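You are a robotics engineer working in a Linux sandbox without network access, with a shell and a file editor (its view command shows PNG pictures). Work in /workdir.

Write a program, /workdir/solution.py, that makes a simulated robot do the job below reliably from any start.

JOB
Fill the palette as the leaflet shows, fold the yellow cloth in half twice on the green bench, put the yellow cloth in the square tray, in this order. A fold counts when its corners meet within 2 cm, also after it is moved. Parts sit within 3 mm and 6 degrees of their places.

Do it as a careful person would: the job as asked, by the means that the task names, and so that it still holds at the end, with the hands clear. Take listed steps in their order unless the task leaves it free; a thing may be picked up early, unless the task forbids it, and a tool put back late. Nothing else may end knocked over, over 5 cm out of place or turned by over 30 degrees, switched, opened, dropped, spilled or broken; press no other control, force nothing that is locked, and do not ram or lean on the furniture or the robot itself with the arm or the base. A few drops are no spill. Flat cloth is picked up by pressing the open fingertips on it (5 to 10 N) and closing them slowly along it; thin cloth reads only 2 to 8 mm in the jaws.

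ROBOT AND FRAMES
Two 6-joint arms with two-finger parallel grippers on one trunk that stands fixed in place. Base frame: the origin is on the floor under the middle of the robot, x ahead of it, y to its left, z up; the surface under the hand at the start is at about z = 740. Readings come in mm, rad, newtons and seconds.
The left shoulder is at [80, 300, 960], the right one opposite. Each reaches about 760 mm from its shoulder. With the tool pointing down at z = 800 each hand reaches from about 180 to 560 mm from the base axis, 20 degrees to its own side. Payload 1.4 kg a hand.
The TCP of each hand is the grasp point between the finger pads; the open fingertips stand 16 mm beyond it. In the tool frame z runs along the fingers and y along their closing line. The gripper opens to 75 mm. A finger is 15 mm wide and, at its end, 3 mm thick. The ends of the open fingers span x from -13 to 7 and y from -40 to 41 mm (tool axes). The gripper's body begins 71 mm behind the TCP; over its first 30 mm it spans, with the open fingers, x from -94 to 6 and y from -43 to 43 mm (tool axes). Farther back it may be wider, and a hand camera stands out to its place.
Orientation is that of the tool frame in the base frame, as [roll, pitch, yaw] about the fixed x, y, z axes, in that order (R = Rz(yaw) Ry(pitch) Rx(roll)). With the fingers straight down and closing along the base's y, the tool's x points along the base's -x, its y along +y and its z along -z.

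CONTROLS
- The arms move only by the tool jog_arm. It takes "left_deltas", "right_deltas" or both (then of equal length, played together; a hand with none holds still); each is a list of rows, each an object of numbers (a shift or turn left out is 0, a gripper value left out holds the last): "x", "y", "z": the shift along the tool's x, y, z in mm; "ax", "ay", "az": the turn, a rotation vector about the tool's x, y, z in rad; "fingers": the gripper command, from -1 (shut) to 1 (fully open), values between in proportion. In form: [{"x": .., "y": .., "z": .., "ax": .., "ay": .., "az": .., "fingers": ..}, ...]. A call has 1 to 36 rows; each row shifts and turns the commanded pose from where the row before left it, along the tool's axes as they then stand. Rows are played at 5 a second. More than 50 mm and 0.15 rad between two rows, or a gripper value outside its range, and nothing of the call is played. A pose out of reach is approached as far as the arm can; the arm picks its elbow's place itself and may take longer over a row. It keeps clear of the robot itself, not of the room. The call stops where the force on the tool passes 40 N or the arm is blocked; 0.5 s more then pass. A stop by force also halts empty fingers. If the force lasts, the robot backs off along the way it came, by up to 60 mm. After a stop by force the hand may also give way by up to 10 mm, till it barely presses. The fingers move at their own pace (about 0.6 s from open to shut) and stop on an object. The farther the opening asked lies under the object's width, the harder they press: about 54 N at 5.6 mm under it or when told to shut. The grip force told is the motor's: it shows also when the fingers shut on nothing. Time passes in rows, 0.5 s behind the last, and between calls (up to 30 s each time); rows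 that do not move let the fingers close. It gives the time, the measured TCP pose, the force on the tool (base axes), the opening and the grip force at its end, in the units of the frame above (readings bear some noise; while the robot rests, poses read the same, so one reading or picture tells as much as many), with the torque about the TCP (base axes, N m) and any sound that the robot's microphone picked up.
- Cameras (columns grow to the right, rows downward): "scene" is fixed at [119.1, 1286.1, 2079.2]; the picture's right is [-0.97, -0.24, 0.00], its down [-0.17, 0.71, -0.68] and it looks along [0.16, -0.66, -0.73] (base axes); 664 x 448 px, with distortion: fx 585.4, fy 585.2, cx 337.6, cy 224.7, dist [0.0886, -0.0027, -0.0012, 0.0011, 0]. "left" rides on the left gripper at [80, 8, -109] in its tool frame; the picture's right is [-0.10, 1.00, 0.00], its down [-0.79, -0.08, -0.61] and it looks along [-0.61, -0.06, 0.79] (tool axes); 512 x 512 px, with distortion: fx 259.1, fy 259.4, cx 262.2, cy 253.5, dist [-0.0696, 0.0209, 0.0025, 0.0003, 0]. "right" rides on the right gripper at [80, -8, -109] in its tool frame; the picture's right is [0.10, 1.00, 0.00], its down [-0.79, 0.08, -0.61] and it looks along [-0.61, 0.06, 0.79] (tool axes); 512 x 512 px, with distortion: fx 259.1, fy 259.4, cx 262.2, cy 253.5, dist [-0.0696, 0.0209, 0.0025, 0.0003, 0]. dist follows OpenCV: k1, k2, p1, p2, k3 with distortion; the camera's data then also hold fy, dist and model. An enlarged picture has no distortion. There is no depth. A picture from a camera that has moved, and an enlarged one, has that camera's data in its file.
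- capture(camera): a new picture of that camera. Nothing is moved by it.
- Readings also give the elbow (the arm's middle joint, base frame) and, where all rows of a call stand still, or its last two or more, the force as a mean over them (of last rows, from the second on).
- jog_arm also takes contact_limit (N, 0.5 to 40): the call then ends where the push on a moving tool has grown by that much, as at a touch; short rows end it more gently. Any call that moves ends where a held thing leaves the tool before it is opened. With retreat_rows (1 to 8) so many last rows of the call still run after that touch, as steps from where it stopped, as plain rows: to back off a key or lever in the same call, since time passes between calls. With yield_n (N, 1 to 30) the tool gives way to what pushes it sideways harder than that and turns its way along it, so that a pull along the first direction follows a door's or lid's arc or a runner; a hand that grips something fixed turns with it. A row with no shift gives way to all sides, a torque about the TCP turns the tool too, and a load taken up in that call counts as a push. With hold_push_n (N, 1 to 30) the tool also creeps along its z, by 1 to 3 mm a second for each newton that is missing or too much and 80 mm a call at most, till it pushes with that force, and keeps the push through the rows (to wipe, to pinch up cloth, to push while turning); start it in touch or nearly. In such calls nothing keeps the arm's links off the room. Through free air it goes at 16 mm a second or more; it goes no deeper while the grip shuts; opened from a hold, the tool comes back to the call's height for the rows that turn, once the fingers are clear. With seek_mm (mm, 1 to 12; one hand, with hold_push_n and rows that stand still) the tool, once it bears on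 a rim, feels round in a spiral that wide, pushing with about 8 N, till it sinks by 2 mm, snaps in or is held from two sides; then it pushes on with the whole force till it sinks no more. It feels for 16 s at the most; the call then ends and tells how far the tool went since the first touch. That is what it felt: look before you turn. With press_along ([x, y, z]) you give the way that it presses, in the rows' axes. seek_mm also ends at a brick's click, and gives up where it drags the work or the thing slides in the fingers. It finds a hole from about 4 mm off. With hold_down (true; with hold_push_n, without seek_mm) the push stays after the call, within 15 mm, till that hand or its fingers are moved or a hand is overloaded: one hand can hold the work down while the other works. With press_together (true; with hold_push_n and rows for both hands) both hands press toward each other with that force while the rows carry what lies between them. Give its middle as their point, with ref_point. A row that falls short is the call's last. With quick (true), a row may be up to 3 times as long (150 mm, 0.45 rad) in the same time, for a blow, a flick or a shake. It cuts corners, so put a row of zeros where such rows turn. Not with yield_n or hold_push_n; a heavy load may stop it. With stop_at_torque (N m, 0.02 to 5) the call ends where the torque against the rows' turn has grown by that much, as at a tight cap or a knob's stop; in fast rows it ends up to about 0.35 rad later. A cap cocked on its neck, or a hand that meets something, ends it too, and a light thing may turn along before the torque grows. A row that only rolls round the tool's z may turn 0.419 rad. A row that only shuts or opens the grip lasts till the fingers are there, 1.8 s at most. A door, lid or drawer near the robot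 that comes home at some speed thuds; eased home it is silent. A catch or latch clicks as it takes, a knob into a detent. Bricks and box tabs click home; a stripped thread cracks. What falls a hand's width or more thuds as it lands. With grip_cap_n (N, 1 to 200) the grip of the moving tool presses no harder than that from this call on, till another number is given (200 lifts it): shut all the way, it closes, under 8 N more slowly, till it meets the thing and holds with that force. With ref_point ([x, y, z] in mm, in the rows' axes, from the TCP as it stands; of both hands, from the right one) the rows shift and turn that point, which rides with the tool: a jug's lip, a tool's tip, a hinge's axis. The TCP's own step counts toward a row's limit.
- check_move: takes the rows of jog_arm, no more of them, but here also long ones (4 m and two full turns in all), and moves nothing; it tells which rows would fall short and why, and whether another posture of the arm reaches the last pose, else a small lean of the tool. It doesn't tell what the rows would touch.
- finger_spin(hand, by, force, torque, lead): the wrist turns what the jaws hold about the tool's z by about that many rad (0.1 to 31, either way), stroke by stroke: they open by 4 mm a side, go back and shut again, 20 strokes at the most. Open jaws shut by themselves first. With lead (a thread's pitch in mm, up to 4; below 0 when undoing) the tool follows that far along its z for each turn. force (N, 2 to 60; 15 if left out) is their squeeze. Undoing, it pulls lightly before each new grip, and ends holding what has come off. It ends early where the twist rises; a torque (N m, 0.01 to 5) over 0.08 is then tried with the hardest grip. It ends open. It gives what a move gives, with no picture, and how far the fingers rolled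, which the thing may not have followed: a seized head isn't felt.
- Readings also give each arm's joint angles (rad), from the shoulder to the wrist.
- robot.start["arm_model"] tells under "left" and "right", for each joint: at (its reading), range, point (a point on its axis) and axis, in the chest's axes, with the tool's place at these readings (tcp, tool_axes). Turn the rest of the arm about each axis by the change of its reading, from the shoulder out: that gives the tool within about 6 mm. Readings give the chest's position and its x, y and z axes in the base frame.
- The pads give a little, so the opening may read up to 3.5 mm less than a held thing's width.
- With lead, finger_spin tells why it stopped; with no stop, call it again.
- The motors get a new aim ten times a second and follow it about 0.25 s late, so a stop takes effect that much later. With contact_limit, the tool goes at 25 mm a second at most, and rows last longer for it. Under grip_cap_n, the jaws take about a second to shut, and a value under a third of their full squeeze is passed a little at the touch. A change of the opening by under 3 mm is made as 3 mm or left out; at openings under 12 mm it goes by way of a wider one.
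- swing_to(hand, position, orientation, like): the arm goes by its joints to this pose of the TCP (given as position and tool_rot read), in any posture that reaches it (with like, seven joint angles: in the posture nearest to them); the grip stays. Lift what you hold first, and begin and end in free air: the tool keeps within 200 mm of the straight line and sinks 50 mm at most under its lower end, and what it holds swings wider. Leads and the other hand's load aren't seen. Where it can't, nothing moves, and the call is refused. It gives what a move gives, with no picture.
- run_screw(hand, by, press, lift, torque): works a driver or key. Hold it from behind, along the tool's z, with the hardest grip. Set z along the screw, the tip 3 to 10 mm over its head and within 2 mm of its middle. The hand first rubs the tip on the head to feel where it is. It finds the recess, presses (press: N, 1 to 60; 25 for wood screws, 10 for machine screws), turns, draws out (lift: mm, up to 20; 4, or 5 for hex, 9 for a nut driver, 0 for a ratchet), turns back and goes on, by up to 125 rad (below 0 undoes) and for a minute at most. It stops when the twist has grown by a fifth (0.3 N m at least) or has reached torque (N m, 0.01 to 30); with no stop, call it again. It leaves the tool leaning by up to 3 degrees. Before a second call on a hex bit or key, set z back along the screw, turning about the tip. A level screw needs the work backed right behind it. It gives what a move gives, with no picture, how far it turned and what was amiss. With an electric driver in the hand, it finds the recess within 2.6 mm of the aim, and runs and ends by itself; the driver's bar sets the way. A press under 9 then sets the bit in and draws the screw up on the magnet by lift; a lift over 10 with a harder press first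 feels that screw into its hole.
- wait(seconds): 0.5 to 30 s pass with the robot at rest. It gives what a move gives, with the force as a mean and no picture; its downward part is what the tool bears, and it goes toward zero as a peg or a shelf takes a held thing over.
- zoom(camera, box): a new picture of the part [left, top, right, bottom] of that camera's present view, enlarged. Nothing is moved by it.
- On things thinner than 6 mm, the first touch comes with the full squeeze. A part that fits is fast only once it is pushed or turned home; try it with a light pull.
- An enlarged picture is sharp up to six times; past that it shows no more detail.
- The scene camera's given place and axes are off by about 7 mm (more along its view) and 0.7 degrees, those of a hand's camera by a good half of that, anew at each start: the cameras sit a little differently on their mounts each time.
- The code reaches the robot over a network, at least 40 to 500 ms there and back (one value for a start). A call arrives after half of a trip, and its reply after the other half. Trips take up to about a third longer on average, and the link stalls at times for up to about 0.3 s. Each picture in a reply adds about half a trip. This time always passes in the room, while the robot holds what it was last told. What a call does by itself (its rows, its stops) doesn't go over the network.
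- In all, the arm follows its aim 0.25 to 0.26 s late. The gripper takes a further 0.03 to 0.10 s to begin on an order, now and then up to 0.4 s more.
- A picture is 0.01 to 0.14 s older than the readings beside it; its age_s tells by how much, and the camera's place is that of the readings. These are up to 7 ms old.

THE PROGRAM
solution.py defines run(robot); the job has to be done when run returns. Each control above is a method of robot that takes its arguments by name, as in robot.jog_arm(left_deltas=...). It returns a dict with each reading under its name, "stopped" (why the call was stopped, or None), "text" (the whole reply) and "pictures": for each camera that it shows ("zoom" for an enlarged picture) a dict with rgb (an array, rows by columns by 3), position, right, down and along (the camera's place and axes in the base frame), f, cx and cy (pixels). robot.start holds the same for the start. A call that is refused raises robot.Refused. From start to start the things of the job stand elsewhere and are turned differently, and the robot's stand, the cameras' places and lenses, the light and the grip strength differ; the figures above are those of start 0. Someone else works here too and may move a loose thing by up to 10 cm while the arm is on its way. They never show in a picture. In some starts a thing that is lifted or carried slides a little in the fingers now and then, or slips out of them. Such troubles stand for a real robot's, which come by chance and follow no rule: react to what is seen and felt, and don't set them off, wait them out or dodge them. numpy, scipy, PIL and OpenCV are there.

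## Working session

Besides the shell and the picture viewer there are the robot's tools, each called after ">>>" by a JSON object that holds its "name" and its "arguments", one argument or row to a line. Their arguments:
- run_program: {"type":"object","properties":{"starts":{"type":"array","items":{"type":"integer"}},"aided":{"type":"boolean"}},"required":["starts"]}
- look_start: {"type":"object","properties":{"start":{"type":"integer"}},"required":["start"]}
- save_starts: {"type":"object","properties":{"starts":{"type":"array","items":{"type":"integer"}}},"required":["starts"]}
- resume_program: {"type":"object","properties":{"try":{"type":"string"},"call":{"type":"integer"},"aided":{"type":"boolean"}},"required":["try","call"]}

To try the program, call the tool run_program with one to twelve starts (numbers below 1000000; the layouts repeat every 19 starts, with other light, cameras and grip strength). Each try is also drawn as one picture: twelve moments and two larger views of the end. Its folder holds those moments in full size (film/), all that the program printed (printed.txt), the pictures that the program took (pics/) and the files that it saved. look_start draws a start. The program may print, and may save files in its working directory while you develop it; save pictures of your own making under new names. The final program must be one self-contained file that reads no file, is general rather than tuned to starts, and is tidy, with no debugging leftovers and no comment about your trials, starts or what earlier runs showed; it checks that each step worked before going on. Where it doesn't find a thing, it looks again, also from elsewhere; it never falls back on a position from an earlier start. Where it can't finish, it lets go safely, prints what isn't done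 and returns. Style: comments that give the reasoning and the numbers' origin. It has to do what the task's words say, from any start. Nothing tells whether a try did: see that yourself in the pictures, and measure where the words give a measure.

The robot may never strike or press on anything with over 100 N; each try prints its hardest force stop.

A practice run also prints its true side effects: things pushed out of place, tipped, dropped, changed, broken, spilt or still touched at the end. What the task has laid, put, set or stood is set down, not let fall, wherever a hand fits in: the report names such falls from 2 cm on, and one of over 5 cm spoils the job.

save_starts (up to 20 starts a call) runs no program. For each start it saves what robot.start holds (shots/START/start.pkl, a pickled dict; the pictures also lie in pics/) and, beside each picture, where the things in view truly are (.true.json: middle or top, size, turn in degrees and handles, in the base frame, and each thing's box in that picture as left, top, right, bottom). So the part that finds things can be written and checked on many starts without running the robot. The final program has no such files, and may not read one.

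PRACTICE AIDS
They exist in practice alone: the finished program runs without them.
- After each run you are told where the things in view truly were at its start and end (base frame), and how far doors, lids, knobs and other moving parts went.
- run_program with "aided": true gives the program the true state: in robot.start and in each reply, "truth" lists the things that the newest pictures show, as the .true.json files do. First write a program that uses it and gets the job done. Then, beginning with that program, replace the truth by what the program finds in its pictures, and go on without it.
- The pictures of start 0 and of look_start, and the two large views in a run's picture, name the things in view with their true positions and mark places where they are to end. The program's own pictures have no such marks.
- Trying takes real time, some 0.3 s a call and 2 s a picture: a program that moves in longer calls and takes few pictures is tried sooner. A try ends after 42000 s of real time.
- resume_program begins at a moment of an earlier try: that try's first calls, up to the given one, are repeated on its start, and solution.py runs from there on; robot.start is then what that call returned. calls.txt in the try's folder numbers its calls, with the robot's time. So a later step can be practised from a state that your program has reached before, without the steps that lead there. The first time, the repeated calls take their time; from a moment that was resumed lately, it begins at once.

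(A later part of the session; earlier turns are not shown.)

```bash
cd /workdir; cat src/70_fold.py
```

```text
# ------------------------------------------------------------------ spreading and folding the cloth

PRESS = 7.0   # N, within the 5 to 10 that flat cloth needs
BEYOND = 6.0  # the outer finger stands on the bench this far beyond the cloth, and ploughs its rim into the jaws
ASIDE = 25.0  # an edge is held this far from its corner
FLAP = 33.0   # so much cloth lies ahead of the jaws once it has unrolled from them and is stroked flat
STAGGER = 2.5  # the top layer is laid this far to the left, for in the second fold it has the shorter way
BITE = 36.0   # the jaws' opening at a rim
# How to plough: the jaws' opening, how far beyond the rim the outer finger stands, the rim's thickness, the push.
# A fold that four layers round stands higher, and lifts a finger that isn't pressed down hard.
RIM, FOLD = (BITE, BEYOND, 2.0, PRESS + 2), (58.0, 12.0, 2.3, 17.0)
ONE_LAYER = 2.85  # a loop of one layer reads 1.6 to 2.8 mm in the jaws
PATIENCE = 50  # steps, of which undoing and redoing both folds takes about eight; after that a fold is left as it comes
RIGHTMOST = 42.0  # with the cloth's middle at this y, the upright left hand still reaches its right edge
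ROOM = 38.0   # between cloth and palette: the cloth lands up to 15 mm off, and a border that touches is rucked up
PARTINGS = np.array([level(angle) for angle in np.pi / 2 + 0.15 * np.arange(-8, 9)])
# More lean toward the other hand, and lean away from the robot.
EASINGS = sorted(((lean, out) for lean in np.arange(-5, 8) / 10 for out in np.arange(10) / 10), key=lambda easing: abs(easing[0]) + easing[1])


def extents(arm, T):
    """How far a hand, its wrist and its shoulder reach toward the other arm's side, for each of the PARTINGS."""
    wrist = apply(arm.read_of(T), -WRIST_TO_TCP)
    along = arm.side * np.vstack([apply(T, hand_points(42)), wrist, arm.base]) @ PARTINGS.T
    along[-2:] -= 75  # with a gap of 35 mm, the wrists stay 10 mm farther apart than the robot demands
    return -along.min(0)


class Hold:
    """Where the fingertips are to stand at an end of the cloth, and along which heading the jaws close there."""

    def __init__(self, end, turn=0.0, aside=13.0):
        """At a flat corner they plough the edge that leaves its diagonal at `turn`; anything else they take from both sides."""
        self.end = end
        self.lean, self.floor = 0.0, BENCH  # the hand's lean, and the fingertips' height as read on the bench
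        if end.flat:
            self.opening, self.aside, self.across, self.along = BITE, ASIDE, heading(end.inward) - turn, level(heading(end.inward) + turn)
        else:
            self.opening, self.aside, self.across, self.along = 44.0, aside, heading(end.inward) + np.pi / 2, end.inward
        self.tips = end.point + self.along * self.aside + level(self.across) * (self.opening / 2 - BEYOND) * end.flat

    def moved_by(self, view):
        """How far from its place a picture from close by shows the end; None if it isn't there."""
        end = self.end
        # From afar, an end that stands high shows some way off along its length.
        found = (outermost(view, end.point + end.inward * by + UP * end.height, -end.inward, 32) for by in (0, 26, -26))
        last = next((point for point in found if point is not None), None)
        if last is not None and not end.flat:
            places = yellow_near(view, last, 36) - last
            aside = places[places @ end.inward < 17] @ level(self.across)
            last = last + level(self.across) * (aside.min() + aside.max()) / 2
            self.opening = np.clip(np.ptp(aside) + 14, 34, 56)
        return None if last is None else at_height(last - end.point, 0)


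class Folder:
    """Spreads the cloth between palette and tray, folds it twice and lays it in the tray."""

    def __init__(self, rig, palette):
        self.rig, self.palette, self.chance = rig, palette, np.random.default_rng(0)
        self.bench = self.cloth = None
        self.tray = self.tray_home = self.tray_aside = None
        self.place = None    # the middle of the spread cloth
        self.spot = None     # where to look for the cloth
        self.hem = None      # the x of the folded cloth's near edge
        self.line = None     # the y midway between the hands that hold it
        self.holds = {}
        self.used = []       # places where the jaws have just let go of the cloth
        self.missed = []     # and where they found nothing to take
        self.far_next = False
        self.folded = False  # well or not
        self.steps = 0
        self.rounds = 0      # of spreading, since the last fold
        self.tries = [0, 0]  # at the first fold and at the second
        self.top_corner = None
        self.stroked = False  # whether that has been stroked out since the second fold
        self.gap = None      # between the corners, as last seen

    # ---- making room

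    def look_round(self):
        self.bench = survey(self.rig, self.palette)
        self.tray = find_tray(self.bench.views)
        note('tray', self.tray[:3, 3], round(heading(self.tray[:3, 0]), 2), 'true', TRUTH['square tray']['centre'], TRUTH['square tray']['yaw'], 'log', len(LOG))  #dev

    def move_tray(self, goal, within, turn):
        """Slides the tray till it is seen to stand near a pose, for it may swivel in the jaws; tells whether it had to."""
        for slides in range(5):
            miss = inverse(goal) @ self.tray
            left_over = wrap(4 * heading(miss[:3, 0])) / 4
            if norm(miss[:3, 3]) < within and abs(left_over) < turn:
                return slides > 0
            self.rig.move(self.rig.left, above(self.rig.left), parked(self.rig.left))
            note('slide to', goal[:3, 3], round(heading(goal[:3, 0]), 2))  #dev
            try:
                slide_tray(self.rig, self.bench, self.tray, pose(goal[:3, 3], rot_z(-left_over) @ self.tray[:3, :3]))
            except Disturbed:
                note('TROUBLE slide', traceback.format_exc()[-200:])  #dev
                self.put_down()
            self.look_round()
        raise Disturbed("the tray doesn't go where it is wanted")

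    def plan_room(self):
        """Chooses where the cloth is to lie, and where the tray is to stand meanwhile, to the right of it."""
        self.look_round()
        bench, points = self.bench, Bench.grid.points(BENCH)
        x, y = points[..., 0], points[..., 1]
        self.hem = max(bench.near + 42, 295)  # nearer than that, a hand's camera meets the robot
        board = ndimage.binary_opening(bench.wood & (self.out_from_tray(points) > 25) & (bench.to_cloth > 12), iterations=4)
        by_palette, by_board = (y[thing & (x > 240) & (x < self.hem + SIDE) & (y > 0)].min(initial=400) - SIDE / 2 for thing in (bench.palette, board))
        # Each hand has to reach the other one's side of the cloth; for that, its edge may lie on the thin board.
        middle = np.clip(min(by_palette - ROOM + 4, by_board - 10), RIGHTMOST, 65)
        # Where the leaflet stands close, the open cloth has to lie nearer than the folded one.
        far = bench.far[abs(y[:, 0] - middle) < SIDE / 2].min()
        self.spot = self.place = np.array([np.clip(far - SIDE - 10, max(bench.near + 35, 245), self.hem) + SIDE / 2, middle, BENCH])
        # The tray's middle stays 50 mm from the bench's end, which pictures show up to 15 mm too far out.
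        aside = max(bench.right_end + 65, min(middle - SIDE / 2 - 75 - TRAY_HALF, self.tray[1, 3]))
        self.tray_home, self.tray_aside = self.tray, pose([self.hem + 86, aside, TRAY_FLOOR])
        note('room', self.place, 'end', round(bench.right_end))  #dev

    def out_from_tray(self, points):
        """How far points lie outside the tray's walls."""
        return np.abs(apply(inverse(self.tray), points)[..., :2]).max(-1) - TRAY_HALF

    # ---- taking hold

    def ways_to(self, arm, hold):
        """The poses, each with its cost, in which the fingers come down on a hold beside the palette and the tray."""
        ways = []
        for turn in (0, 0.2, -0.2) if hold.end.flat else (0, 0.3, -0.3, 0.6, -0.6, 0.9, -0.9):
            for cost, T in stances(self.bench, arm, hold.tips, hold.across + turn):
                fingers = apply(T, finger_points(hold.opening))
                on_palette = within(*apply(inverse(self.palette), fingers).T[:2], np.add(PALETTE_HALF, 3))
                on_wall = abs(self.out_from_tray(fingers) + TRAY_WALL / 2) < 8
                if not (on_palette | on_wall).any():
                    ways.append((cost + 0.9 * abs(turn), T))
        return ways

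    def grips_for(self, holds):
        """The cheapest stances ({arm: pose}) for holds ({arm: Hold}) that leave a gap between the hands, or None."""
        arms, costs, poses = self.rig.arms, [], []
        tips = [holds[arm].tips if arm in holds else tips_of(arm.pose) for arm in arms]
        for arm in arms:
            # Each hand has to face the other one, or the edge between them twists.
            line = unit(tips[1] - tips[0]) * arm.side
            ways = [(cost, T) for cost, T in self.ways_to(arm, holds[arm]) if level(yaw_of(T)) @ line > -0.2] if arm in holds else [(0, arm.pose)]
            costs.append([cost for cost, _ in ways])
            poses.append([T for _, T in ways])
        if not all(poses):
            return None
        reach = [np.array([extents(arm, T) for T in each]) for arm, each in zip(arms, poses)]
        cost = np.add.outer(*costs)
        cost[(reach[0][:, None] + reach[1][None]).min(2) > -35] = np.inf
        best = np.unravel_index(cost.argmin(), cost.shape)
        return {arm: each[index] for arm, each, index in zip(arms, poses, best) if arm in holds} if cost[best] < np.inf else None

    def is_fresh(self, point):
        return all(norm(point - other) > 25 for other in self.missed)

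    def pairs(self):
        """Pairs of ends, the likeliest neighbouring corners first: (holds, 1 if the cloth lies on the robot's side of them, else -1)."""
        cloth, pairs = self.cloth, []
        ends = [end for end in cloth.ends() if self.is_fresh(end.point)]
        for left, right in ((a, b) for a in ends for b in ends if a.point[1] > b.point[1] + 60):
            line = right.point - left.point
            beyond = np.mean((cloth.points - left.point) @ np.cross(UP, line) > 0)
            # Neighbours are at most a side apart, and have most of the cloth on one side of their line.
            cost = 3.5 * max(0, min(beyond, 1 - beyond) - 0.2) + max(0, norm(line) - SIDE + 18) / 28 - norm(line) / 180
            cost += 1.2 * max(0, abs(heading(line) + np.pi / 2) - 0.4)
            # A pleat or twist that was held only falls out when the cloth hangs from its other ends.
            cost += sum(0.9 * any(norm(end.point - point) < 70 for point in self.used) - end.merit for end in (left, right))
            cost += 0.2 * min(self.rounds, 3) * self.chance.normal()  # the same choice might lead to the same heap again
            way = 1 if beyond < 0.5 else -1
            # Laid down away from the robot, the cloth turns its untouched corners to the hands.
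            pairs.append((cost - 0.25 * way, left, right, way))
        for _, left, right, way in sorted(pairs, key=lambda pair: pair[0])[:8]:
            for ends in product(left.forms(), right.forms()):
                yield {arm: Hold(end, arm.side * way * np.pi / 4) for arm, end in zip(self.rig.arms, ends)}, way

    def catch(self, arm, T, hold):
        """Pinches an end of the cloth, after a close look at it, till the jaws hold it."""
        rig = self.rig
        self.missed.append(hold.end.point)
        for _ in range(3):
            rig.move(arm, above(arm, BENCH + 40, T), opening=hold.opening)
            moved = hold.moved_by(rig.look(arm, hold.end.point, 140))
            note('  sight', arm.name, hold.end.flat, hold.end.point, moved, 'true', min(own() - hold.end.point, key=norm), 'log', len(LOG) - 1)  #dev
            if moved is None:
                raise Disturbed("the cloth isn't where it was")
            hold.tips, hold.end.point = hold.tips + moved, hold.end.point + moved
            T = (self.grips_for({arm: hold}) or {arm: eased(arm, shifted(T, moved))})[arm]
            if norm(rot_vector(T[:3, :3].T @ arm.pose[:3, :3])) > 0.2:
                rig.move(arm, above(arm, BENCH + 40, T))
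            pinch(rig, arm, T, hold.opening, PRESS)
            slid, w0 = tips_of(arm.pose) - tips_of(T), arm.width  #dev
            # A finger that skids far takes the cloth along.
            hold.floor, aside = tips_of(arm.pose)[2], (tips_of(arm.pose) - hold.end.point) @ hold.along
            hold.aside = np.clip(aside, ASIDE - 3, ASIDE + 6) if hold.end.flat else aside
            rig.play({arm: [above(arm, BENCH + 22, arm.pose)]}, step=10)
            note('  pinch', arm.name, 'slid', slid, 'w', w0, arm.width, 'lean', round(np.arccos(-T[2, 2]), 2), 'yaw', round(yaw_of(T) / DEG), 'held', min(apply(inverse(arm.pose), own()), key=norm))  #dev
            if arm.width > 1.2:
                hold.lean = np.arcsin(T[:3, 2] @ level(yaw_of(T)))
                self.holds[arm] = hold
                self.missed.pop()
                return
            rig.fingers([arm], 30, 2)
            rig.move(arm, above(arm, BENCH + 40, arm.pose), step=15)
            hold.tips, hold.opening = hold.tips + (level(hold.across) if hold.end.flat else hold.end.inward) * 3, hold.opening + 6
        raise Disturbed("the jaws don't catch the cloth")

    def take(self, holds):
        """Brings the hands in from their own sides and takes the holds, the doubtful one first; tells whether they get at them."""
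        grips = self.grips_for(holds)
        if grips is None:
            return False
        note('TAKE', [(a.name, bool(h.end.flat), round(float(h.end.merit), 1), int(norm(own() - h.end.point).argmin()), round(norm(own() - h.end.point).min())) for a, h in holds.items()])  #dev
        wide = {arm: arm.within_reach(shifted(T, [0, arm.side * 50, 110])) for arm, T in grips.items()}
        self.rig.move_both({arm: [above(arm), wide[arm], above(arm, BENCH + 70, T)] for arm, T in grips.items()}, opening=40)
        for arm in sorted(grips, key=lambda arm: holds[arm].end.flat):
            self.catch(arm, grips[arm], holds[arm])
        return True

    def let_go(self, arms, opening=30):
        self.rig.fingers(arms, opening, 2)
        self.rig.move_both({arm: [above(arm, tips_of(arm.pose)[2] + 45, arm.pose)] for arm in arms}, step=20)

    def put_down(self):
        """After a mishap: lowers what the hands still hold onto the middle of the bench, and lets go of it."""
        rig = self.rig
        holding = [arm for arm in rig.arms if arm.opening == 0 and arm.width > 0.3 and tips_of(arm.pose)[2] > BENCH + 60]
        if holding:
            half = np.clip(self.span() / 2, 120, 135) if len(holding) == 2 else 0
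            if len(holding) == 1:
                rig.fingers([rig.other(holding[0])], 30, 2)
                step_aside(rig, rig.other(holding[0]), 150)
< truncated lines 238-475 >
...append(max(norm(across[:, None] - across).max(), tuck * np.ptp(points @ far)))
        note('  GAP', arm.name, np.round(gaps), 'log', len(LOG) - 1); DEV_GAP(gaps)  #dev
        return min(gaps, default=np.inf)

    def stack_gap(self):
        """How far apart the four corners lie. A top corner that falls a little short is often curled up, and is stroked out once."""
        gap = self.gap_at(self.rig.left)
        if 14.5 < gap < 32 and not self.stroked:
            self.stroked = True
            way, far = self.cloth.axes()
            iron(self.rig, self.bench, self.rig.left, self.top_corner, unit(way - far))
            say('stroke')  #dev
            gap = self.gap_at(self.rig.left)
        return gap

    def open_up(self):
        """Undoes the folds: hangs the cloth from its two upper corners, which are neighbours, and lays it out."""
        rig, frame = self.rig, self.cloth.frame()
        left, right = rig.arms
        way, far = self.cloth.axes()
        twice = frame[3, 1] - frame[0, 1] < 0.75 * SIDE
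        rig.move(left, above(left), parked(left))
        site = self.take_top(right, frame[3 if twice else 0], ONE_LAYER - 0.2)
        if twice:
            # Turned back along the diagonal, the top corner lays bare the next one. The hand leans away, to make room.
            rig.move(right, *[right.within_reach(on_tips(site + share * (far * 70 - way * 110) + UP * up, hand_down(1.1, lean)))
                              for share, up, lean in ((0.4, 60, 0.45), (1, 60, 0.85))], step=18)
            report('  bared'); scene_at(rig, site + [60, -60, 0], 400)  #dev
        self.take_top(left, frame[3], ONE_LAYER - 0.2)
        self.lay_out(self.hang(self.place[0] - 100), 1)

    # ---- the second fold, and the tray

    def sideways(self, arm, tips, way, pitch=0.0, lean=0.0):
        """A hand's pose with the jaws closing along `way`, and pitched toward it; more, or leant outward, where the reach needs it."""
        for more, out in EASINGS:
            T = pitched(on_tips(tips, hand_down(heading(way) - np.pi / 2, lean + out)), way, pitch + arm.side * more)
            if more >= 0 and self.bench.allows(arm, T, BENCH + 33, 0.05, 24):
                return T
        raise Disturbed("a point is out of reach")

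    def ploughing(self, arm, rim, way, opening, beyond, lean):
        """The level stance from which a hand ploughs a rim; it is turned, and at last leant, where the reach needs it."""
        for more, turn in sorted(((more, turn) for more in np.arange(14) / 20 for turn in np.arange(-5, 5) / 10), key=lambda each: each[0] + 0.4 * abs(each[1])):
            closing = level(heading(way) + turn)
            T = on_tips(rim + closing * (opening / 2 - beyond - 4 * abs(turn)), hand_down(heading(closing) - np.pi / 2, lean + more))
            stroke = [pitched(shifted(T, closing * go + UP * up), -closing, tilt) for go, up, tilt in ((0, -8, 0.05), (0, 14, 0.05), (opening / 3, 0, 0.17))]
            if all(self.bench.allows(arm, each, BENCH + 10, 0.03, opening) for each in stroke):
                return T
        raise Disturbed("the cloth's rim is out of reach")

    def plough(self, arm, corner, along, way, least, manner=RIM, lean=0.0):
        """Takes all layers at the cloth's right edge, `along` it from a corner, till the jaws read `least`; `way` points into the cloth.

        Gives the corner's place, on the flat cloth, from the line that the jaws hold.
        """
        rig, (bite, beyond, thickness, force) = self.rig, manner
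        for opening in bite + np.array([0, 4, 8]):
            rig.move(arm, above(arm, BENCH + 45, self.ploughing(arm, corner + along, way, opening, beyond, lean)), opening=opening)
            view = rig.look(arm, corner + along, 200)
            # Far from the corner, only the rim counts.
            corner = outermost(view, corner, -unit(way + unit(along)), 65) if norm(along) < 50 else corner
            rim = None if corner is None else outermost(view, corner + along, -way, 40, 8)
            if rim is None:
                raise Disturbed("the cloth isn't where it was")
            corner = at_height(corner, BENCH)
            corner = corner + way * ((rim - corner) @ way)
            note('  rim', arm.name, 'corner', corner, 'log', len(LOG) - 1); before = own()  #dev
            T = self.ploughing(arm, corner + along, way, opening, beyond, lean)
            # The cloth stays with the inner finger from where that comes down.
            down = pinch(rig, arm, T, opening, force, level(yaw_of(T) + np.pi / 2), thickness, 2.0)
            held = at_height(corner - tips_of(down) - down[:3, 1] * opening / 2, 0)
            note('  PLOUGH', arm.name, opening, 'w', arm.width, 'down', tips_of(down) - tips_of(T), 'slid', tips_of(arm.pose) - tips_of(down), 'lean', round(np.arccos(-T[2, 2]), 2), round(yaw_of(T), 2), (own() - before)[IDX].astype(int).tolist(), 'corner', held[:2], 'held', DEV_HELD(arm))  #dev
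            rig.play({arm: [above(arm, tips_of(arm.pose)[2] + 14, arm.pose)]}, step=10)
            if arm.width > least:
                return held
            self.let_go([arm])
        raise Disturbed("the jaws don't catch the cloth")

    def sight_corner(self, arm, guess, way, onward, reach):
        """Where a corner of the cloth would lie if it were flat, from its two edges; these run back from it against `way` and along `onward`."""
        view = self.rig.look(arm, guess + (onward - way) * 20, 230)
        tip = outermost(view, guess, unit(way - onward), reach)
        if tip is None:
            return None
        edges = [outermost(view, tip + along * 40, out, 35, 6) for along, out in ((-way, -onward), (onward, way))]
        note('   sight', arm.name, 'tip', tip, 'edges', edges, 'true', min(own(), key=lambda p: norm(p - tip) + p[2]), 'log', len(LOG) - 1)  #dev
        hem, side = (tip if edge is None else edge for edge in edges)
        return at_height(hem + way * ((side - hem) @ way), BENCH)

    def fold_again(self):
        """Turns the right half of the doubled cloth over onto the left half, like a page.

        The left hand takes the two corners: it can end with its fingers pointing back along the
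        page, which then slides out of them without a bend. The right hand takes the first fold's end.
        """
        rig, frame = self.rig, self.cloth.frame()
        left, right = rig.arms
        way, far = self.cloth.axes()
        TAG[0] = 'fold2'  #dev
        lower = frame[3] - way * 12  # outlines show too large, and the plough drags the cloth a little
        draw_back(rig)
        rig.move_both({left: [self.sideways(left, frame[0] + way * 60 + far * 30 + UP * 110, way)],
                       right: [self.sideways(right, frame[1] - way * 130 + UP * 110, way, 0, -0.3)]}, opening=40)
        corner = self.plough(left, frame[0], far * 26, way, 2.35)
        self.tries[1], self.stroked = self.tries[1] + 1, False
        starts = {left: at_height(tips_of(left.pose), BENCH)}
        rig.move(left, self.sideways(left, starts[left] + way * 8 + UP * 28, way, 0.15), step=12)
        report('  lifted'); note('   held', DEV_HELD(left)); rig.look(left, starts[left] + corner * 0.6, 130)  #dev
        # Pitched to the left, this hand makes room for the other one. It draws the fold's end along a little.
        rig.move(left, self.sideways(left, starts[left] + way * 30 + UP * 34, way, 0.68, 0.1), step=12)
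        self.plough(right, frame[1] + (way - far) * 20, -far * 20, way, 1.2, lean=-0.2)
        # The edge between the hands has 15 to 20 mm of slack. Pulled taut, it would fling them apart when one lets go.
        starts[right] = at_height(tips_of(right.pose), BENCH) + far * 15
        span = (starts[right] - tips_of(left.pose)) @ far
        # From the lower corners to each hand, once the page lies flat. Upper corners that fall a little short leave the lower ones in view.
        holds = {left: way * (corner @ way + 8) - far * (corner @ far - 3)}
        holds[right] = far * (holds[left] @ far + span) - way * 45
        # How each hand is pitched and leant, at the start and at the end.
        turns = {left: np.array([(0.68, 0.1), (0.8, 0.0)]), right: np.array([(-0.55, -0.2), (-0.7, 0.1)])}

        def over(short, up):
            """The hands' poses `short` of where the cloth in their jaws would end on the lower corners."""
            share = 1 - short / (SIDE - 64)
            return {arm: self.sideways(arm, start + share * (lower + holds[arm] - start) + UP * max(up, 26 * (arm is right)), way,
                                       *turns[arm][0] + share * (turns[arm][1] - turns[arm][0])) for arm, start in starts.items()}

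        def go(*stations, step=22):
            rig.move_both({arm: [over(*station)[arm] for station in stations] for arm in rig.arms}, step=step)
            if min(left.width, right.width) < 1:
                raise Disturbed("the cloth slipped out of a hand")

        go((210, 60), step=15)
        report('  up'); note('   held', DEV_HELD(left), 'span', round(span))  #dev
        # The fold rolls only one way, so the page stays slack till the lower corners have been seen.
        go((170, 88), (130, 96), (95, 88), (70, 80), (50, 62), (34, 46))
        seen = self.sight_corner(left, lower, way, far, 40)
        report('  close'); note('   lower', lower, 'seen', seen, 'holds', holds[left][:2], 'held', DEV_HELD(left))  #dev
        lower = lower if seen is None or norm(seen - lower) > 30 else seen
        go((14, 26), (0, 14), step=12)
        rig.settle({left: over(0, 14)[left]}, 2.5, 1)
        report('  over'); note('   tips', [tips_of(arm.pose) for arm in rig.arms], 'off', [tips_of(arm.pose) - tips_of(over(0, 14)[arm]) for arm in rig.arms]); rig.look(left, lower, 180)  #dev
        # The hind finger stands while the jaws open, and the fold's end unrolls ahead of it.
        T = right.within_reach(shifted(right.pose, right.pose[:3, 1] * 8))
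        right.aim = right.read
        rig.play({right: [T]}, step=8, opening=22)
        for by in (UP * 45 - way * 15, UP * 90 - way * 110):
            rig.play({right: [right.within_reach(shifted(T, by))]}, step=20)
        report('  right off')  #dev
        left.aim = left.read
        T = shifted(left.pose, -left.pose[:3, 1] * 7)
        rig.play({left: [left.within_reach(T)]}, step=7, opening=17)
        rig.play({left: [left.within_reach(shifted(T, way * go + UP * up)) for go, up in ((34, 12), (50, 50))]}, step=10)
        self.spot = lower + (far - way) * SIDE / 4
        say('fold2'); rig.look(left, lower, 180)  #dev
        rig.move(right, above(right), parked(right))
        iron(rig, self.bench, left, lower - way * 3 + far * 22, way)
        say('iron2')  #dev

    def put_in_tray(self):
        """Brings the tray up to the folded cloth, and draws the cloth over the wall by the middle of its last fold.

        The hand is pitched toward the cloth. That rolls the fold up into a stiff rod, which takes all layers along alike.
        """
        rig, arm, frame = self.rig, self.rig.left, self.cloth.frame()
        way, far = self.cloth.axes()
        TAG[0] = 'tray'  #dev
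        middle = (frame[0] + frame[1]) / 2
        goal = pose(at_height(middle - way * (TRAY_HALF + 32), TRAY_FLOOR), rot_z(heading(far)))
        goal[0, 3] = max(goal[0, 3], self.bench.near + TRAY_HALF - 15)
        self.move_tray(goal, 14, 0.1)
        rig.move_both({rig.right: [parked(rig.right)], arm: [self.sideways(arm, middle + way * 30 + UP * 110, way)]}, opening=40)
        self.plough(arm, frame[0], far * 70, way, 2.0, FOLD)
        start = at_height(tips_of(arm.pose), BENCH)
        # The cloth trails 115 mm behind the jaws and unrolls 40 mm ahead of them, in a tray that is 208 mm wide inside.
        inside = at_height(self.tray[:3, 3] - way * 45 - start + far * ((start - middle) @ far), 0)
        self.spot = self.tray[:3, 3]
        rig.move(arm, *[self.sideways(arm, start + share * inside + UP * up, way, 0.8) for share, up in
                        ((-0.03, 24), (0.03, 42), (0.12, 58), (0.45, 58), (0.8, 50), (0.92, 40), (1, 24))], step=16)
        self.let_go([arm], 26)
        say('tray')  #dev

    # ---- the steps

    def meets(self, what, gap, most):
        """Notes and tells how far apart corners are seen, and whether that will do."""
        self.gap = gap
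        print(f"{what}: the corners are {gap:.0f} mm apart." if gap < np.inf else f"{what}: no corner lies flat on top.")
        return gap < most or self.steps > PATIENCE

    def advance(self, stalled):
        """Looks at the cloth and does what comes next; tells whether it lies folded in the tray."""
        rig = self.rig
        TAG[0] = 'look'  #dev
        cloth = self.cloth = see_cloth(rig, self.spot)
        DEV_SEEN(self)  #dev
        self.holds, self.spot = {}, cloth.middle
        in_tray, sound = self.out_from_tray(cloth.middle) < 0, self.folded and not stalled
        # The job allows 20 mm, and the pictures show some less than there is. Every try leaves kinks,
        # so the next is less and less likely to be better.
        first, second = 18 + self.tries[0], min(16.5 + self.tries[1], 19.0)
        if sound and in_tray:
            TAG[0] = 'intray'  #dev
            if self.out_from_tray(cloth.frame()).max() < 12 and self.meets("In the tray", self.gap_at(rig.left), second + 1):
                return True
        elif sound and cloth.lies_as(SIDE / 2, SIDE / 2):
            TAG[0] = 'stack'  #dev
            if self.meets("Second fold", self.stack_gap(), second):
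                return self.put_in_tray()
        elif sound and cloth.lies_as(SIDE, SIDE / 2):
            TAG[0] = 'check1'  #dev
            if all(self.meets(f"First fold, {arm.name}", self.gap_at(arm, 1.25), first) for arm in rig.arms):
                return self.fold_again()
        TAG[0] = 'open' if self.folded else 'round%d' % self.rounds  #dev
        # Both hands have to reach a folded cloth in the tray, so the tray goes only just out of the way.
        aside = pose([self.tray_aside[0, 3], self.place[1] - SIDE / 2 - 40 - TRAY_HALF, TRAY_FLOOR]) if sound and in_tray else self.tray_aside
        if self.move_tray(aside, 22, 0.14):
            self.spot = self.tray[:3, 3] if in_tray else self.spot
            self.cloth = see_cloth(rig, self.spot)
        if sound:
            print("The cloth is opened up again.")
            self.open_up()
        elif in_tray or stalled:
            self.fetch()
        else:
            self.spread()

    def fold_into_tray(self):
        mishaps = 0  # in a row
        while self.steps < PATIENCE + 14:
            self.steps += 1
            try:
                if self.advance(mishaps % 4 == 3):
                    return
                mishaps = 0
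            except Disturbed as error:
                print(f"Looking again: {error}.")
                trouble(error)  #dev
                mishaps += 1
                self.put_down()
        raise GiveUp("the cloth doesn't come to lie folded in the tray")
```

```bash
cd /workdir; sed -n 236,478p src/70_fold.py
```

```text
                rig.fingers([rig.other(holding[0])], 30, 2)
                step_aside(rig, rig.other(holding[0]), 150)
            rig.play({arm: [arm.within_reach(leaning(arm, self.place + [x, arm.side * half, up], -arm.side * (np.pi / 2 if half else 0), 0.03))
                            for x, up in ((-100, 240), (60, 25))] for arm in holding}, step=30)
        rig.fingers(rig.arms, 30, 2)
        for arm in sorted(rig.arms, key=lambda arm: -tips_of(arm.pose)[2]):
            step_aside(rig, arm, 50)

    def span(self):
        return norm(tips_of(self.rig.left.pose) - tips_of(self.rig.right.pose))

    def offset(self):
        """How far the middle of the held edge lies to the left of the point midway between the hands."""
        return sum(arm.side * hold.aside for arm, hold in self.holds.items()) / 2

    def holding(self, arm, tips, along=0.0):
        """A hand's pose with the cloth between it and the other one; the held edge is square to the heading `along`."""
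        for more, out in EASINGS:
            T = on_tips(tips, rot_y(-out) @ hand_down(along - arm.side * np.pi / 2, max(self.holds[arm].lean, 0.1) + more))
            if self.bench.allows(arm, T, BENCH + 38, 0.05, 0) and extents(arm, T)[len(PARTINGS) // 2] + arm.side * self.line < -17:
                return T
        raise Disturbed("the cloth's place is out of reach")

    def carry(self, half, *stations, step=25, **options):
        """Both hands go through stations (x, height over the bench), `half` to each side of the line."""
        self.rig.move_both({arm: [self.holding(arm, np.array([x, self.line + arm.side * half, BENCH + up])) for x, up in stations]
                            for arm in self.rig.arms}, step=step, loaded=True, **options)
        if min(arm.width for arm in self.rig.arms) < 0.3:
            raise Disturbed("the cloth slipped out of a hand")

    def hang(self, x):
        """Lifts the cloth clear of the bench and draws its held edge out; gives half the distance between the hands."""
        rig, holds = self.rig, self.holds.values()
        self.line, self.spot, self.missed = self.place[1] - self.offset(), self.place, []
        # Between two flat corners the edge's length is known, and it needn't be pulled taut.
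        most = SIDE / 2 + (3 - np.mean([hold.aside for hold in holds])) * all(hold.end.flat for hold in holds)
        half = np.clip(self.span() / 2 - 8, 80, most)
        middle = np.mean([tips_of(arm.pose) for arm in rig.arms], axis=0)
        rig.move_both({arm: [above(arm, BENCH + 70, arm.pose)] for arm in rig.arms}, step=25)
        self.carry(half, (np.clip(middle[0], 330, 430), 190), (x, SIDE + 5), step=35)
        return self.stretch(half, most, x)

    def stretch(self, half, most, x):
        """Takes the hands apart till the cloth between them is taut, or till half of their distance is `most`."""
        # The joints give about 1.5 mm a newton, so hands that stay 5 mm behind pull with some 3 N.
        while half - self.span() / 2 < 5.5 and half < most:
            step = min(13, most - half)
            half += step
            self.line -= step * (half > SIDE / 2)  # more than a side is drawn out away from the palette
            self.carry(half, (x, SIDE + 5))
        report('  hang'); note('  half', round(self.span() / 2), round(most), [round(h.aside) for h in self.holds.values()])  #dev
        return min(half, self.span() / 2 + 1)

    # ---- spreading

    def swing(self, half, hem, way, *stations):
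        """Swings the hanging cloth down away from the robot (way 1) or toward it, so that it trails out flat behind x = hem."""
        self.carry(half, (hem - way * 30, 310), step=35)
        self.rig.wait(0.5)
        # A hem that touches down steeply or slowly may roll under.
        self.carry(half, *[(hem + way * along, up) for along, up in ((60, 275), *stations)], step=45, quick=True)

    def lay_out(self, half, way):
        """Lays all of the hanging cloth down, and lets go; a far hem is kept within easy reach."""
        hem = self.place[0] - SIDE / 2 if way > 0 else min(self.place[0] + SIDE / 2, 565)
        self.swing(half, hem, way, (190, 150), (250, 65))
        self.carry(half, (hem + way * 280, 30), step=30)
        report('  laid')  #dev
        self.used = [tips_of(arm.pose) for arm in self.rig.arms]
        self.let_go(self.rig.arms)

    def take_edge(self):
        """If the cloth lies about open, takes its near edge or else its far one by the corners; gives the way to lay it, or None."""
        frame = self.cloth.frame()
        if self.cloth.area < 0.58 * SIDE ** 2:
            return None

        def take_corners(points, way, shortest, longest):
            corners = [self.cloth.corner_near(point, 55) for point in points]
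            if not all(corner and corner.doubt < 3 and self.is_fresh(corner.point) for corner in corners):
                return False
            line = corners[1].point - corners[0].point
            inward = {arm: level(heading(line) - way * (np.pi / 2 - arm.side * np.pi / 4)) for arm in self.rig.arms}
            return shortest < norm(line) < longest and self.take({arm: Hold(End(corner.point, inward[arm], 1, True, corner.height), way * arm.side * np.pi / 4)
                                                                  for arm, corner in zip(self.rig.arms, corners)})

        if take_corners(frame[[3, 0]], -1, SIDE - 20, SIDE + 20):
            return -1
        # Hung from its far corners, the cloth drops what is turned under at its near ones. Every other time, any ends may serve.
        self.far_next = not self.far_next
        return 1 if self.far_next and take_corners(frame[[2, 1]], 1, 255, SIDE + 40) else None

    def spread(self):
        """Hangs the cloth up by two ends. If they are clean corners it is folded, else laid out."""
        self.rounds += 1
        print(f"Spreading the cloth, which covers {self.cloth.area / SIDE ** 2:.0%} of its size.")
        way = self.take_edge() or next((way for holds, way in self.pairs() if self.take(holds)), None)
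        if way is None:
            return self.fetch()
        clean = way < 0 and all(hold.end.flat and arm.width < ONE_LAYER for arm, hold in self.holds.items())
        x = self.hem if clean else self.place[0] - 100 * way
        half = self.hang(x)
        # An edge that falls short of its length has a pleat in one of the grips.
        if clean and half + np.mean([hold.aside for hold in self.holds.values()]) > SIDE / 2 - 10 and self.fold_once(half):
            return
        # Opposite corners are laid more than a side apart, so that they aren't taken together again.
        self.lay_out(self.stretch(half, SIDE / 2 + 14, x), way)

    def take_top(self, arm, near, thickest):
        """Pinches the upper layers a little inside the outline, near a place; too many of them are let go again at first."""
        rig, cloth = self.rig, self.cloth
        depth = depth_inside(cloth.mask, cloth.grid.cell)[cloth.mask]
        for inside, opening, force, most in ((40, 46, 9, thickest), (27, 32, 5, thickest), (48, 50, 9, thickest), (34, 40, 8, thickest + 0.6), (44, 50, 10, JAW)):
            site = min(cloth.points[depth > min(inside, depth.max() - 5)], key=lambda point: norm(point - near))
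            site = at_height(site, TRAY_FLOOR if self.out_from_tray(site) < 0 else BENCH)
            hold = Hold(End(site, level(-arm.side * 0.9), 0), aside=0)
            grips = self.grips_for({arm: hold})
            if grips is None:
                continue
            rig.move(arm, above(arm, BENCH + 80), above(arm, BENCH + 80, grips[arm]), opening=opening)
            pinch(rig, arm, grips[arm], opening, force)
            rig.play({arm: [above(arm, BENCH + 35, arm.pose)]}, step=12)
            note('  TOP', arm.name, site, 'w', arm.width, 'lean', round(np.arccos(-grips[arm][2, 2]), 2), round(yaw_of(grips[arm]), 2), 'held', np.round(sorted(apply(inverse(arm.pose), own()), key=norm)).tolist(), 'log', len(LOG) - 1)  #dev
            if 1.2 < arm.width < most:
                self.holds[arm], self.folded = hold, False
                return site
            self.let_go([arm])
        raise Disturbed("the jaws don't catch the cloth")

    def fetch(self):
        """Lifts the cloth out of the tray, or from where two hands can't get at it, and lays it down across its place."""
        rig, place = self.rig, self.place
        arm = rig.left if self.cloth.middle[1] > place[1] - 60 else rig.right
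        side = np.array([0, arm.side, 0])
        rig.move(rig.other(arm), above(rig.other(arm)), parked(rig.other(arm)))
        site = self.take_top(arm, self.cloth.frame()[3], JAW)
        stations = ((site, 200), (place - side * 50 - [70, 0, 0], 380), (place - [50, 0, 0], 250), (place + side * 120, 30))
        rig.move(arm, *[leaning(arm, at_height(point, BENCH + up), yaw_of(arm.pose)) for point, up in stations], step=35)
        self.used, self.missed, self.spot = [], [], place
        self.let_go([arm])
        report('   trailed'); scene_at(self.rig, self.place + [-50, 0, 60], 600)  #dev

    # ---- the first fold

    def sight_hem(self, guesses, reach):
        """The hem's corners ({arm: point}); None if one isn't there."""
        inward = unit(np.subtract(*guesses.values()))
        corners = {arm: self.sight_corner(arm, guess, inward * arm.side, np.cross(inward, UP), reach) for arm, guess in guesses.items()}
        return None if any(corner is None for corner in corners.values()) else corners

    def over_hem(self, corners, half, *stations, step=20):
        """Both hands take their corners through stations (how far these are short of the hem's corners, height over the bench)."""
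        left, right = self.rig.arms
        along = heading(corners[left] - corners[right]) - np.pi / 2
        middle = (corners[left] + corners[right]) / 2
        paths = {arm: [self.holding(arm, at_height(middle, hold.floor) + rot_z(along) @ [short + FLAP, arm.side * half - self.offset() + STAGGER, up], along)
                       for short, up in stations] for arm, hold in self.holds.items()}
        self.rig.move_both(paths, step=step)
        return {arm: path[-1] for arm, path in paths.items()}

    def lay_hem(self, half):
        """Lays the lower half of the hanging cloth away from the robot, and comes back over it; gives the hem's corners or None."""
        arms, hem = self.rig.arms, self.hem
        self.swing(half, hem, 1, (160, 155))
        self.carry(half, (hem + 215, 100), (hem + 185, 112), (hem + 148, 110), step=24)
        report('  back')  #dev
        corners = self.sight_hem({arm: np.array([hem + 5, self.place[1] + arm.side * SIDE / 2, BENCH]) for arm in arms}, 60)
        if corners is None:
            return None
        line = corners[arms[0]] - corners[arms[1]]
        if abs(norm(line) - SIDE) > 18 or abs(line[0]) > 55:
            note('  bad hem', line)  #dev
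            return None
        # Cloth doesn't slide on cloth, so the fold has to roll to its place while the upper half is still in the air.
        self.over_hem(corners, half, (60, 98), (40, 74))
        report('  near')  #dev
        return self.sight_hem(corners, 36) or corners

    def let_unroll(self, poses, way):
        """Lets go of borders with the fingers pointing ahead, so that their loops open before their rims touch down."""
        rig = self.rig
        poses = {arm: arm.within_reach(pitched(T, -way, 0.6)) for arm, T in poses.items()}
        rig.move_both({arm: [T] for arm, T in poses.items()}, step=12)
        rig.settle(poses, 2, 2)
        report('  over'); note('   tips', [tips_of(arm.pose) for arm in rig.arms], 'floor', [round(self.holds[a].floor) for a in rig.arms])  #dev
        # The hind finger stands while the jaws open.
        poses = {arm: arm.within_reach(shifted(T, T[:3, 1] * np.sign(T[:3, 1] @ way) * 18)) for arm, T in poses.items()}
        rig.move_both({arm: [T] for arm, T in poses.items()}, step=18, opening=40)
        poses = {arm: arm.within_reach(shifted(T, -T[:3, 2] * 30)) for arm, T in poses.items()}
        rig.move_both({arm: [T, above(arm, BENCH + 65, T)] for arm, T in poses.items()}, step=15)

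    def fold_once(self, half):
        """Lays the lower half of the hanging cloth on the bench and the upper half onto it; tells whether it could."""
        rig = self.rig
        TAG[0] = 'fold1'  #dev
        for _ in range(2):
            corners = self.lay_hem(half)
            if corners:
                break
            self.carry(half, (self.hem + 140, 200), (self.hem + 20, SIDE + 20), step=35)
            rig.wait(1.0)
        else:
            return False
        way = unit(corners[rig.left] - corners[rig.right])
        far = np.cross(way, UP)
        self.let_unroll(self.over_hem(corners, half, (20, 44), (9, 25), (0, 8), step=14), -far)
        report('DROPPED')  #dev
        self.folded, self.rounds, self.spot = True, 0, at_height([self.hem + 75, self.place[1]], BENCH)
        self.tries[0] += 1
        for arm in rig.arms:
            iron(rig, self.bench, arm, corners[arm] - way * arm.side * 23, -far)
        say('fold1')  #dev
        return True

    # ---- checking a fold, and undoing it

    def gap_at(self, arm, tuck=0.0):
        """How far apart the corners lie that ought to meet at the folded cloth's near corner on a hand's side.

        One picture is taken from outside and one from above. A kink or a stain may pass for a rim in one, so the better counts.
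        Where a corner that falls short may be tucked under, its tip lies `tuck` times as far back as it shows.
        """
        rig, gaps = self.rig, []
        way, far = self.cloth.axes()
        corner, outward = self.cloth.frame()[3 if arm is rig.left else 0], unit(way * arm.side - far)
        other = rig.other(arm)
        rig.move(other, above(other, BENCH + 130, shifted(other.goal, [0, other.side * max(0, 330 - other.side * other.goal[1, 3]), 0])))
        for lean in (0.28, 0.0):
            poses = (above(arm, BENCH + 55, camera_on(arm, hand_down(heading(-outward) + turn, lean), corner, 190, (0, -0.35)))
                     for turn in (0, 0.3, -0.3, 0.6, -0.6, 0.9, -0.9))
            T = next((T for T in poses if self.bench.allows(arm, T, BENCH + 45, 0.04)), None)
            if T is None:
                continue
            rig.move(arm, T, opening=JAW)
            view = rig.look(arm, corner, 170)
            points = stacked_corners(view, corner, outward)
            if points is not None:
                self.top_corner, ray = at_height(points[0], BENCH), unit(points[0] - view.pose[:3, 3])
                across = points - np.outer(points @ ray, ray)  # a picture doesn't tell how far away they are
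                gaps.append(max(norm(across[:, None] - across).max(), tuck * np.ptp(points @ far)))
        note('  GAP', arm.name, np.round(gaps), 'log', len(LOG) - 1); DEV_GAP(gaps)  #dev
        return min(gaps, default=np.inf)
```

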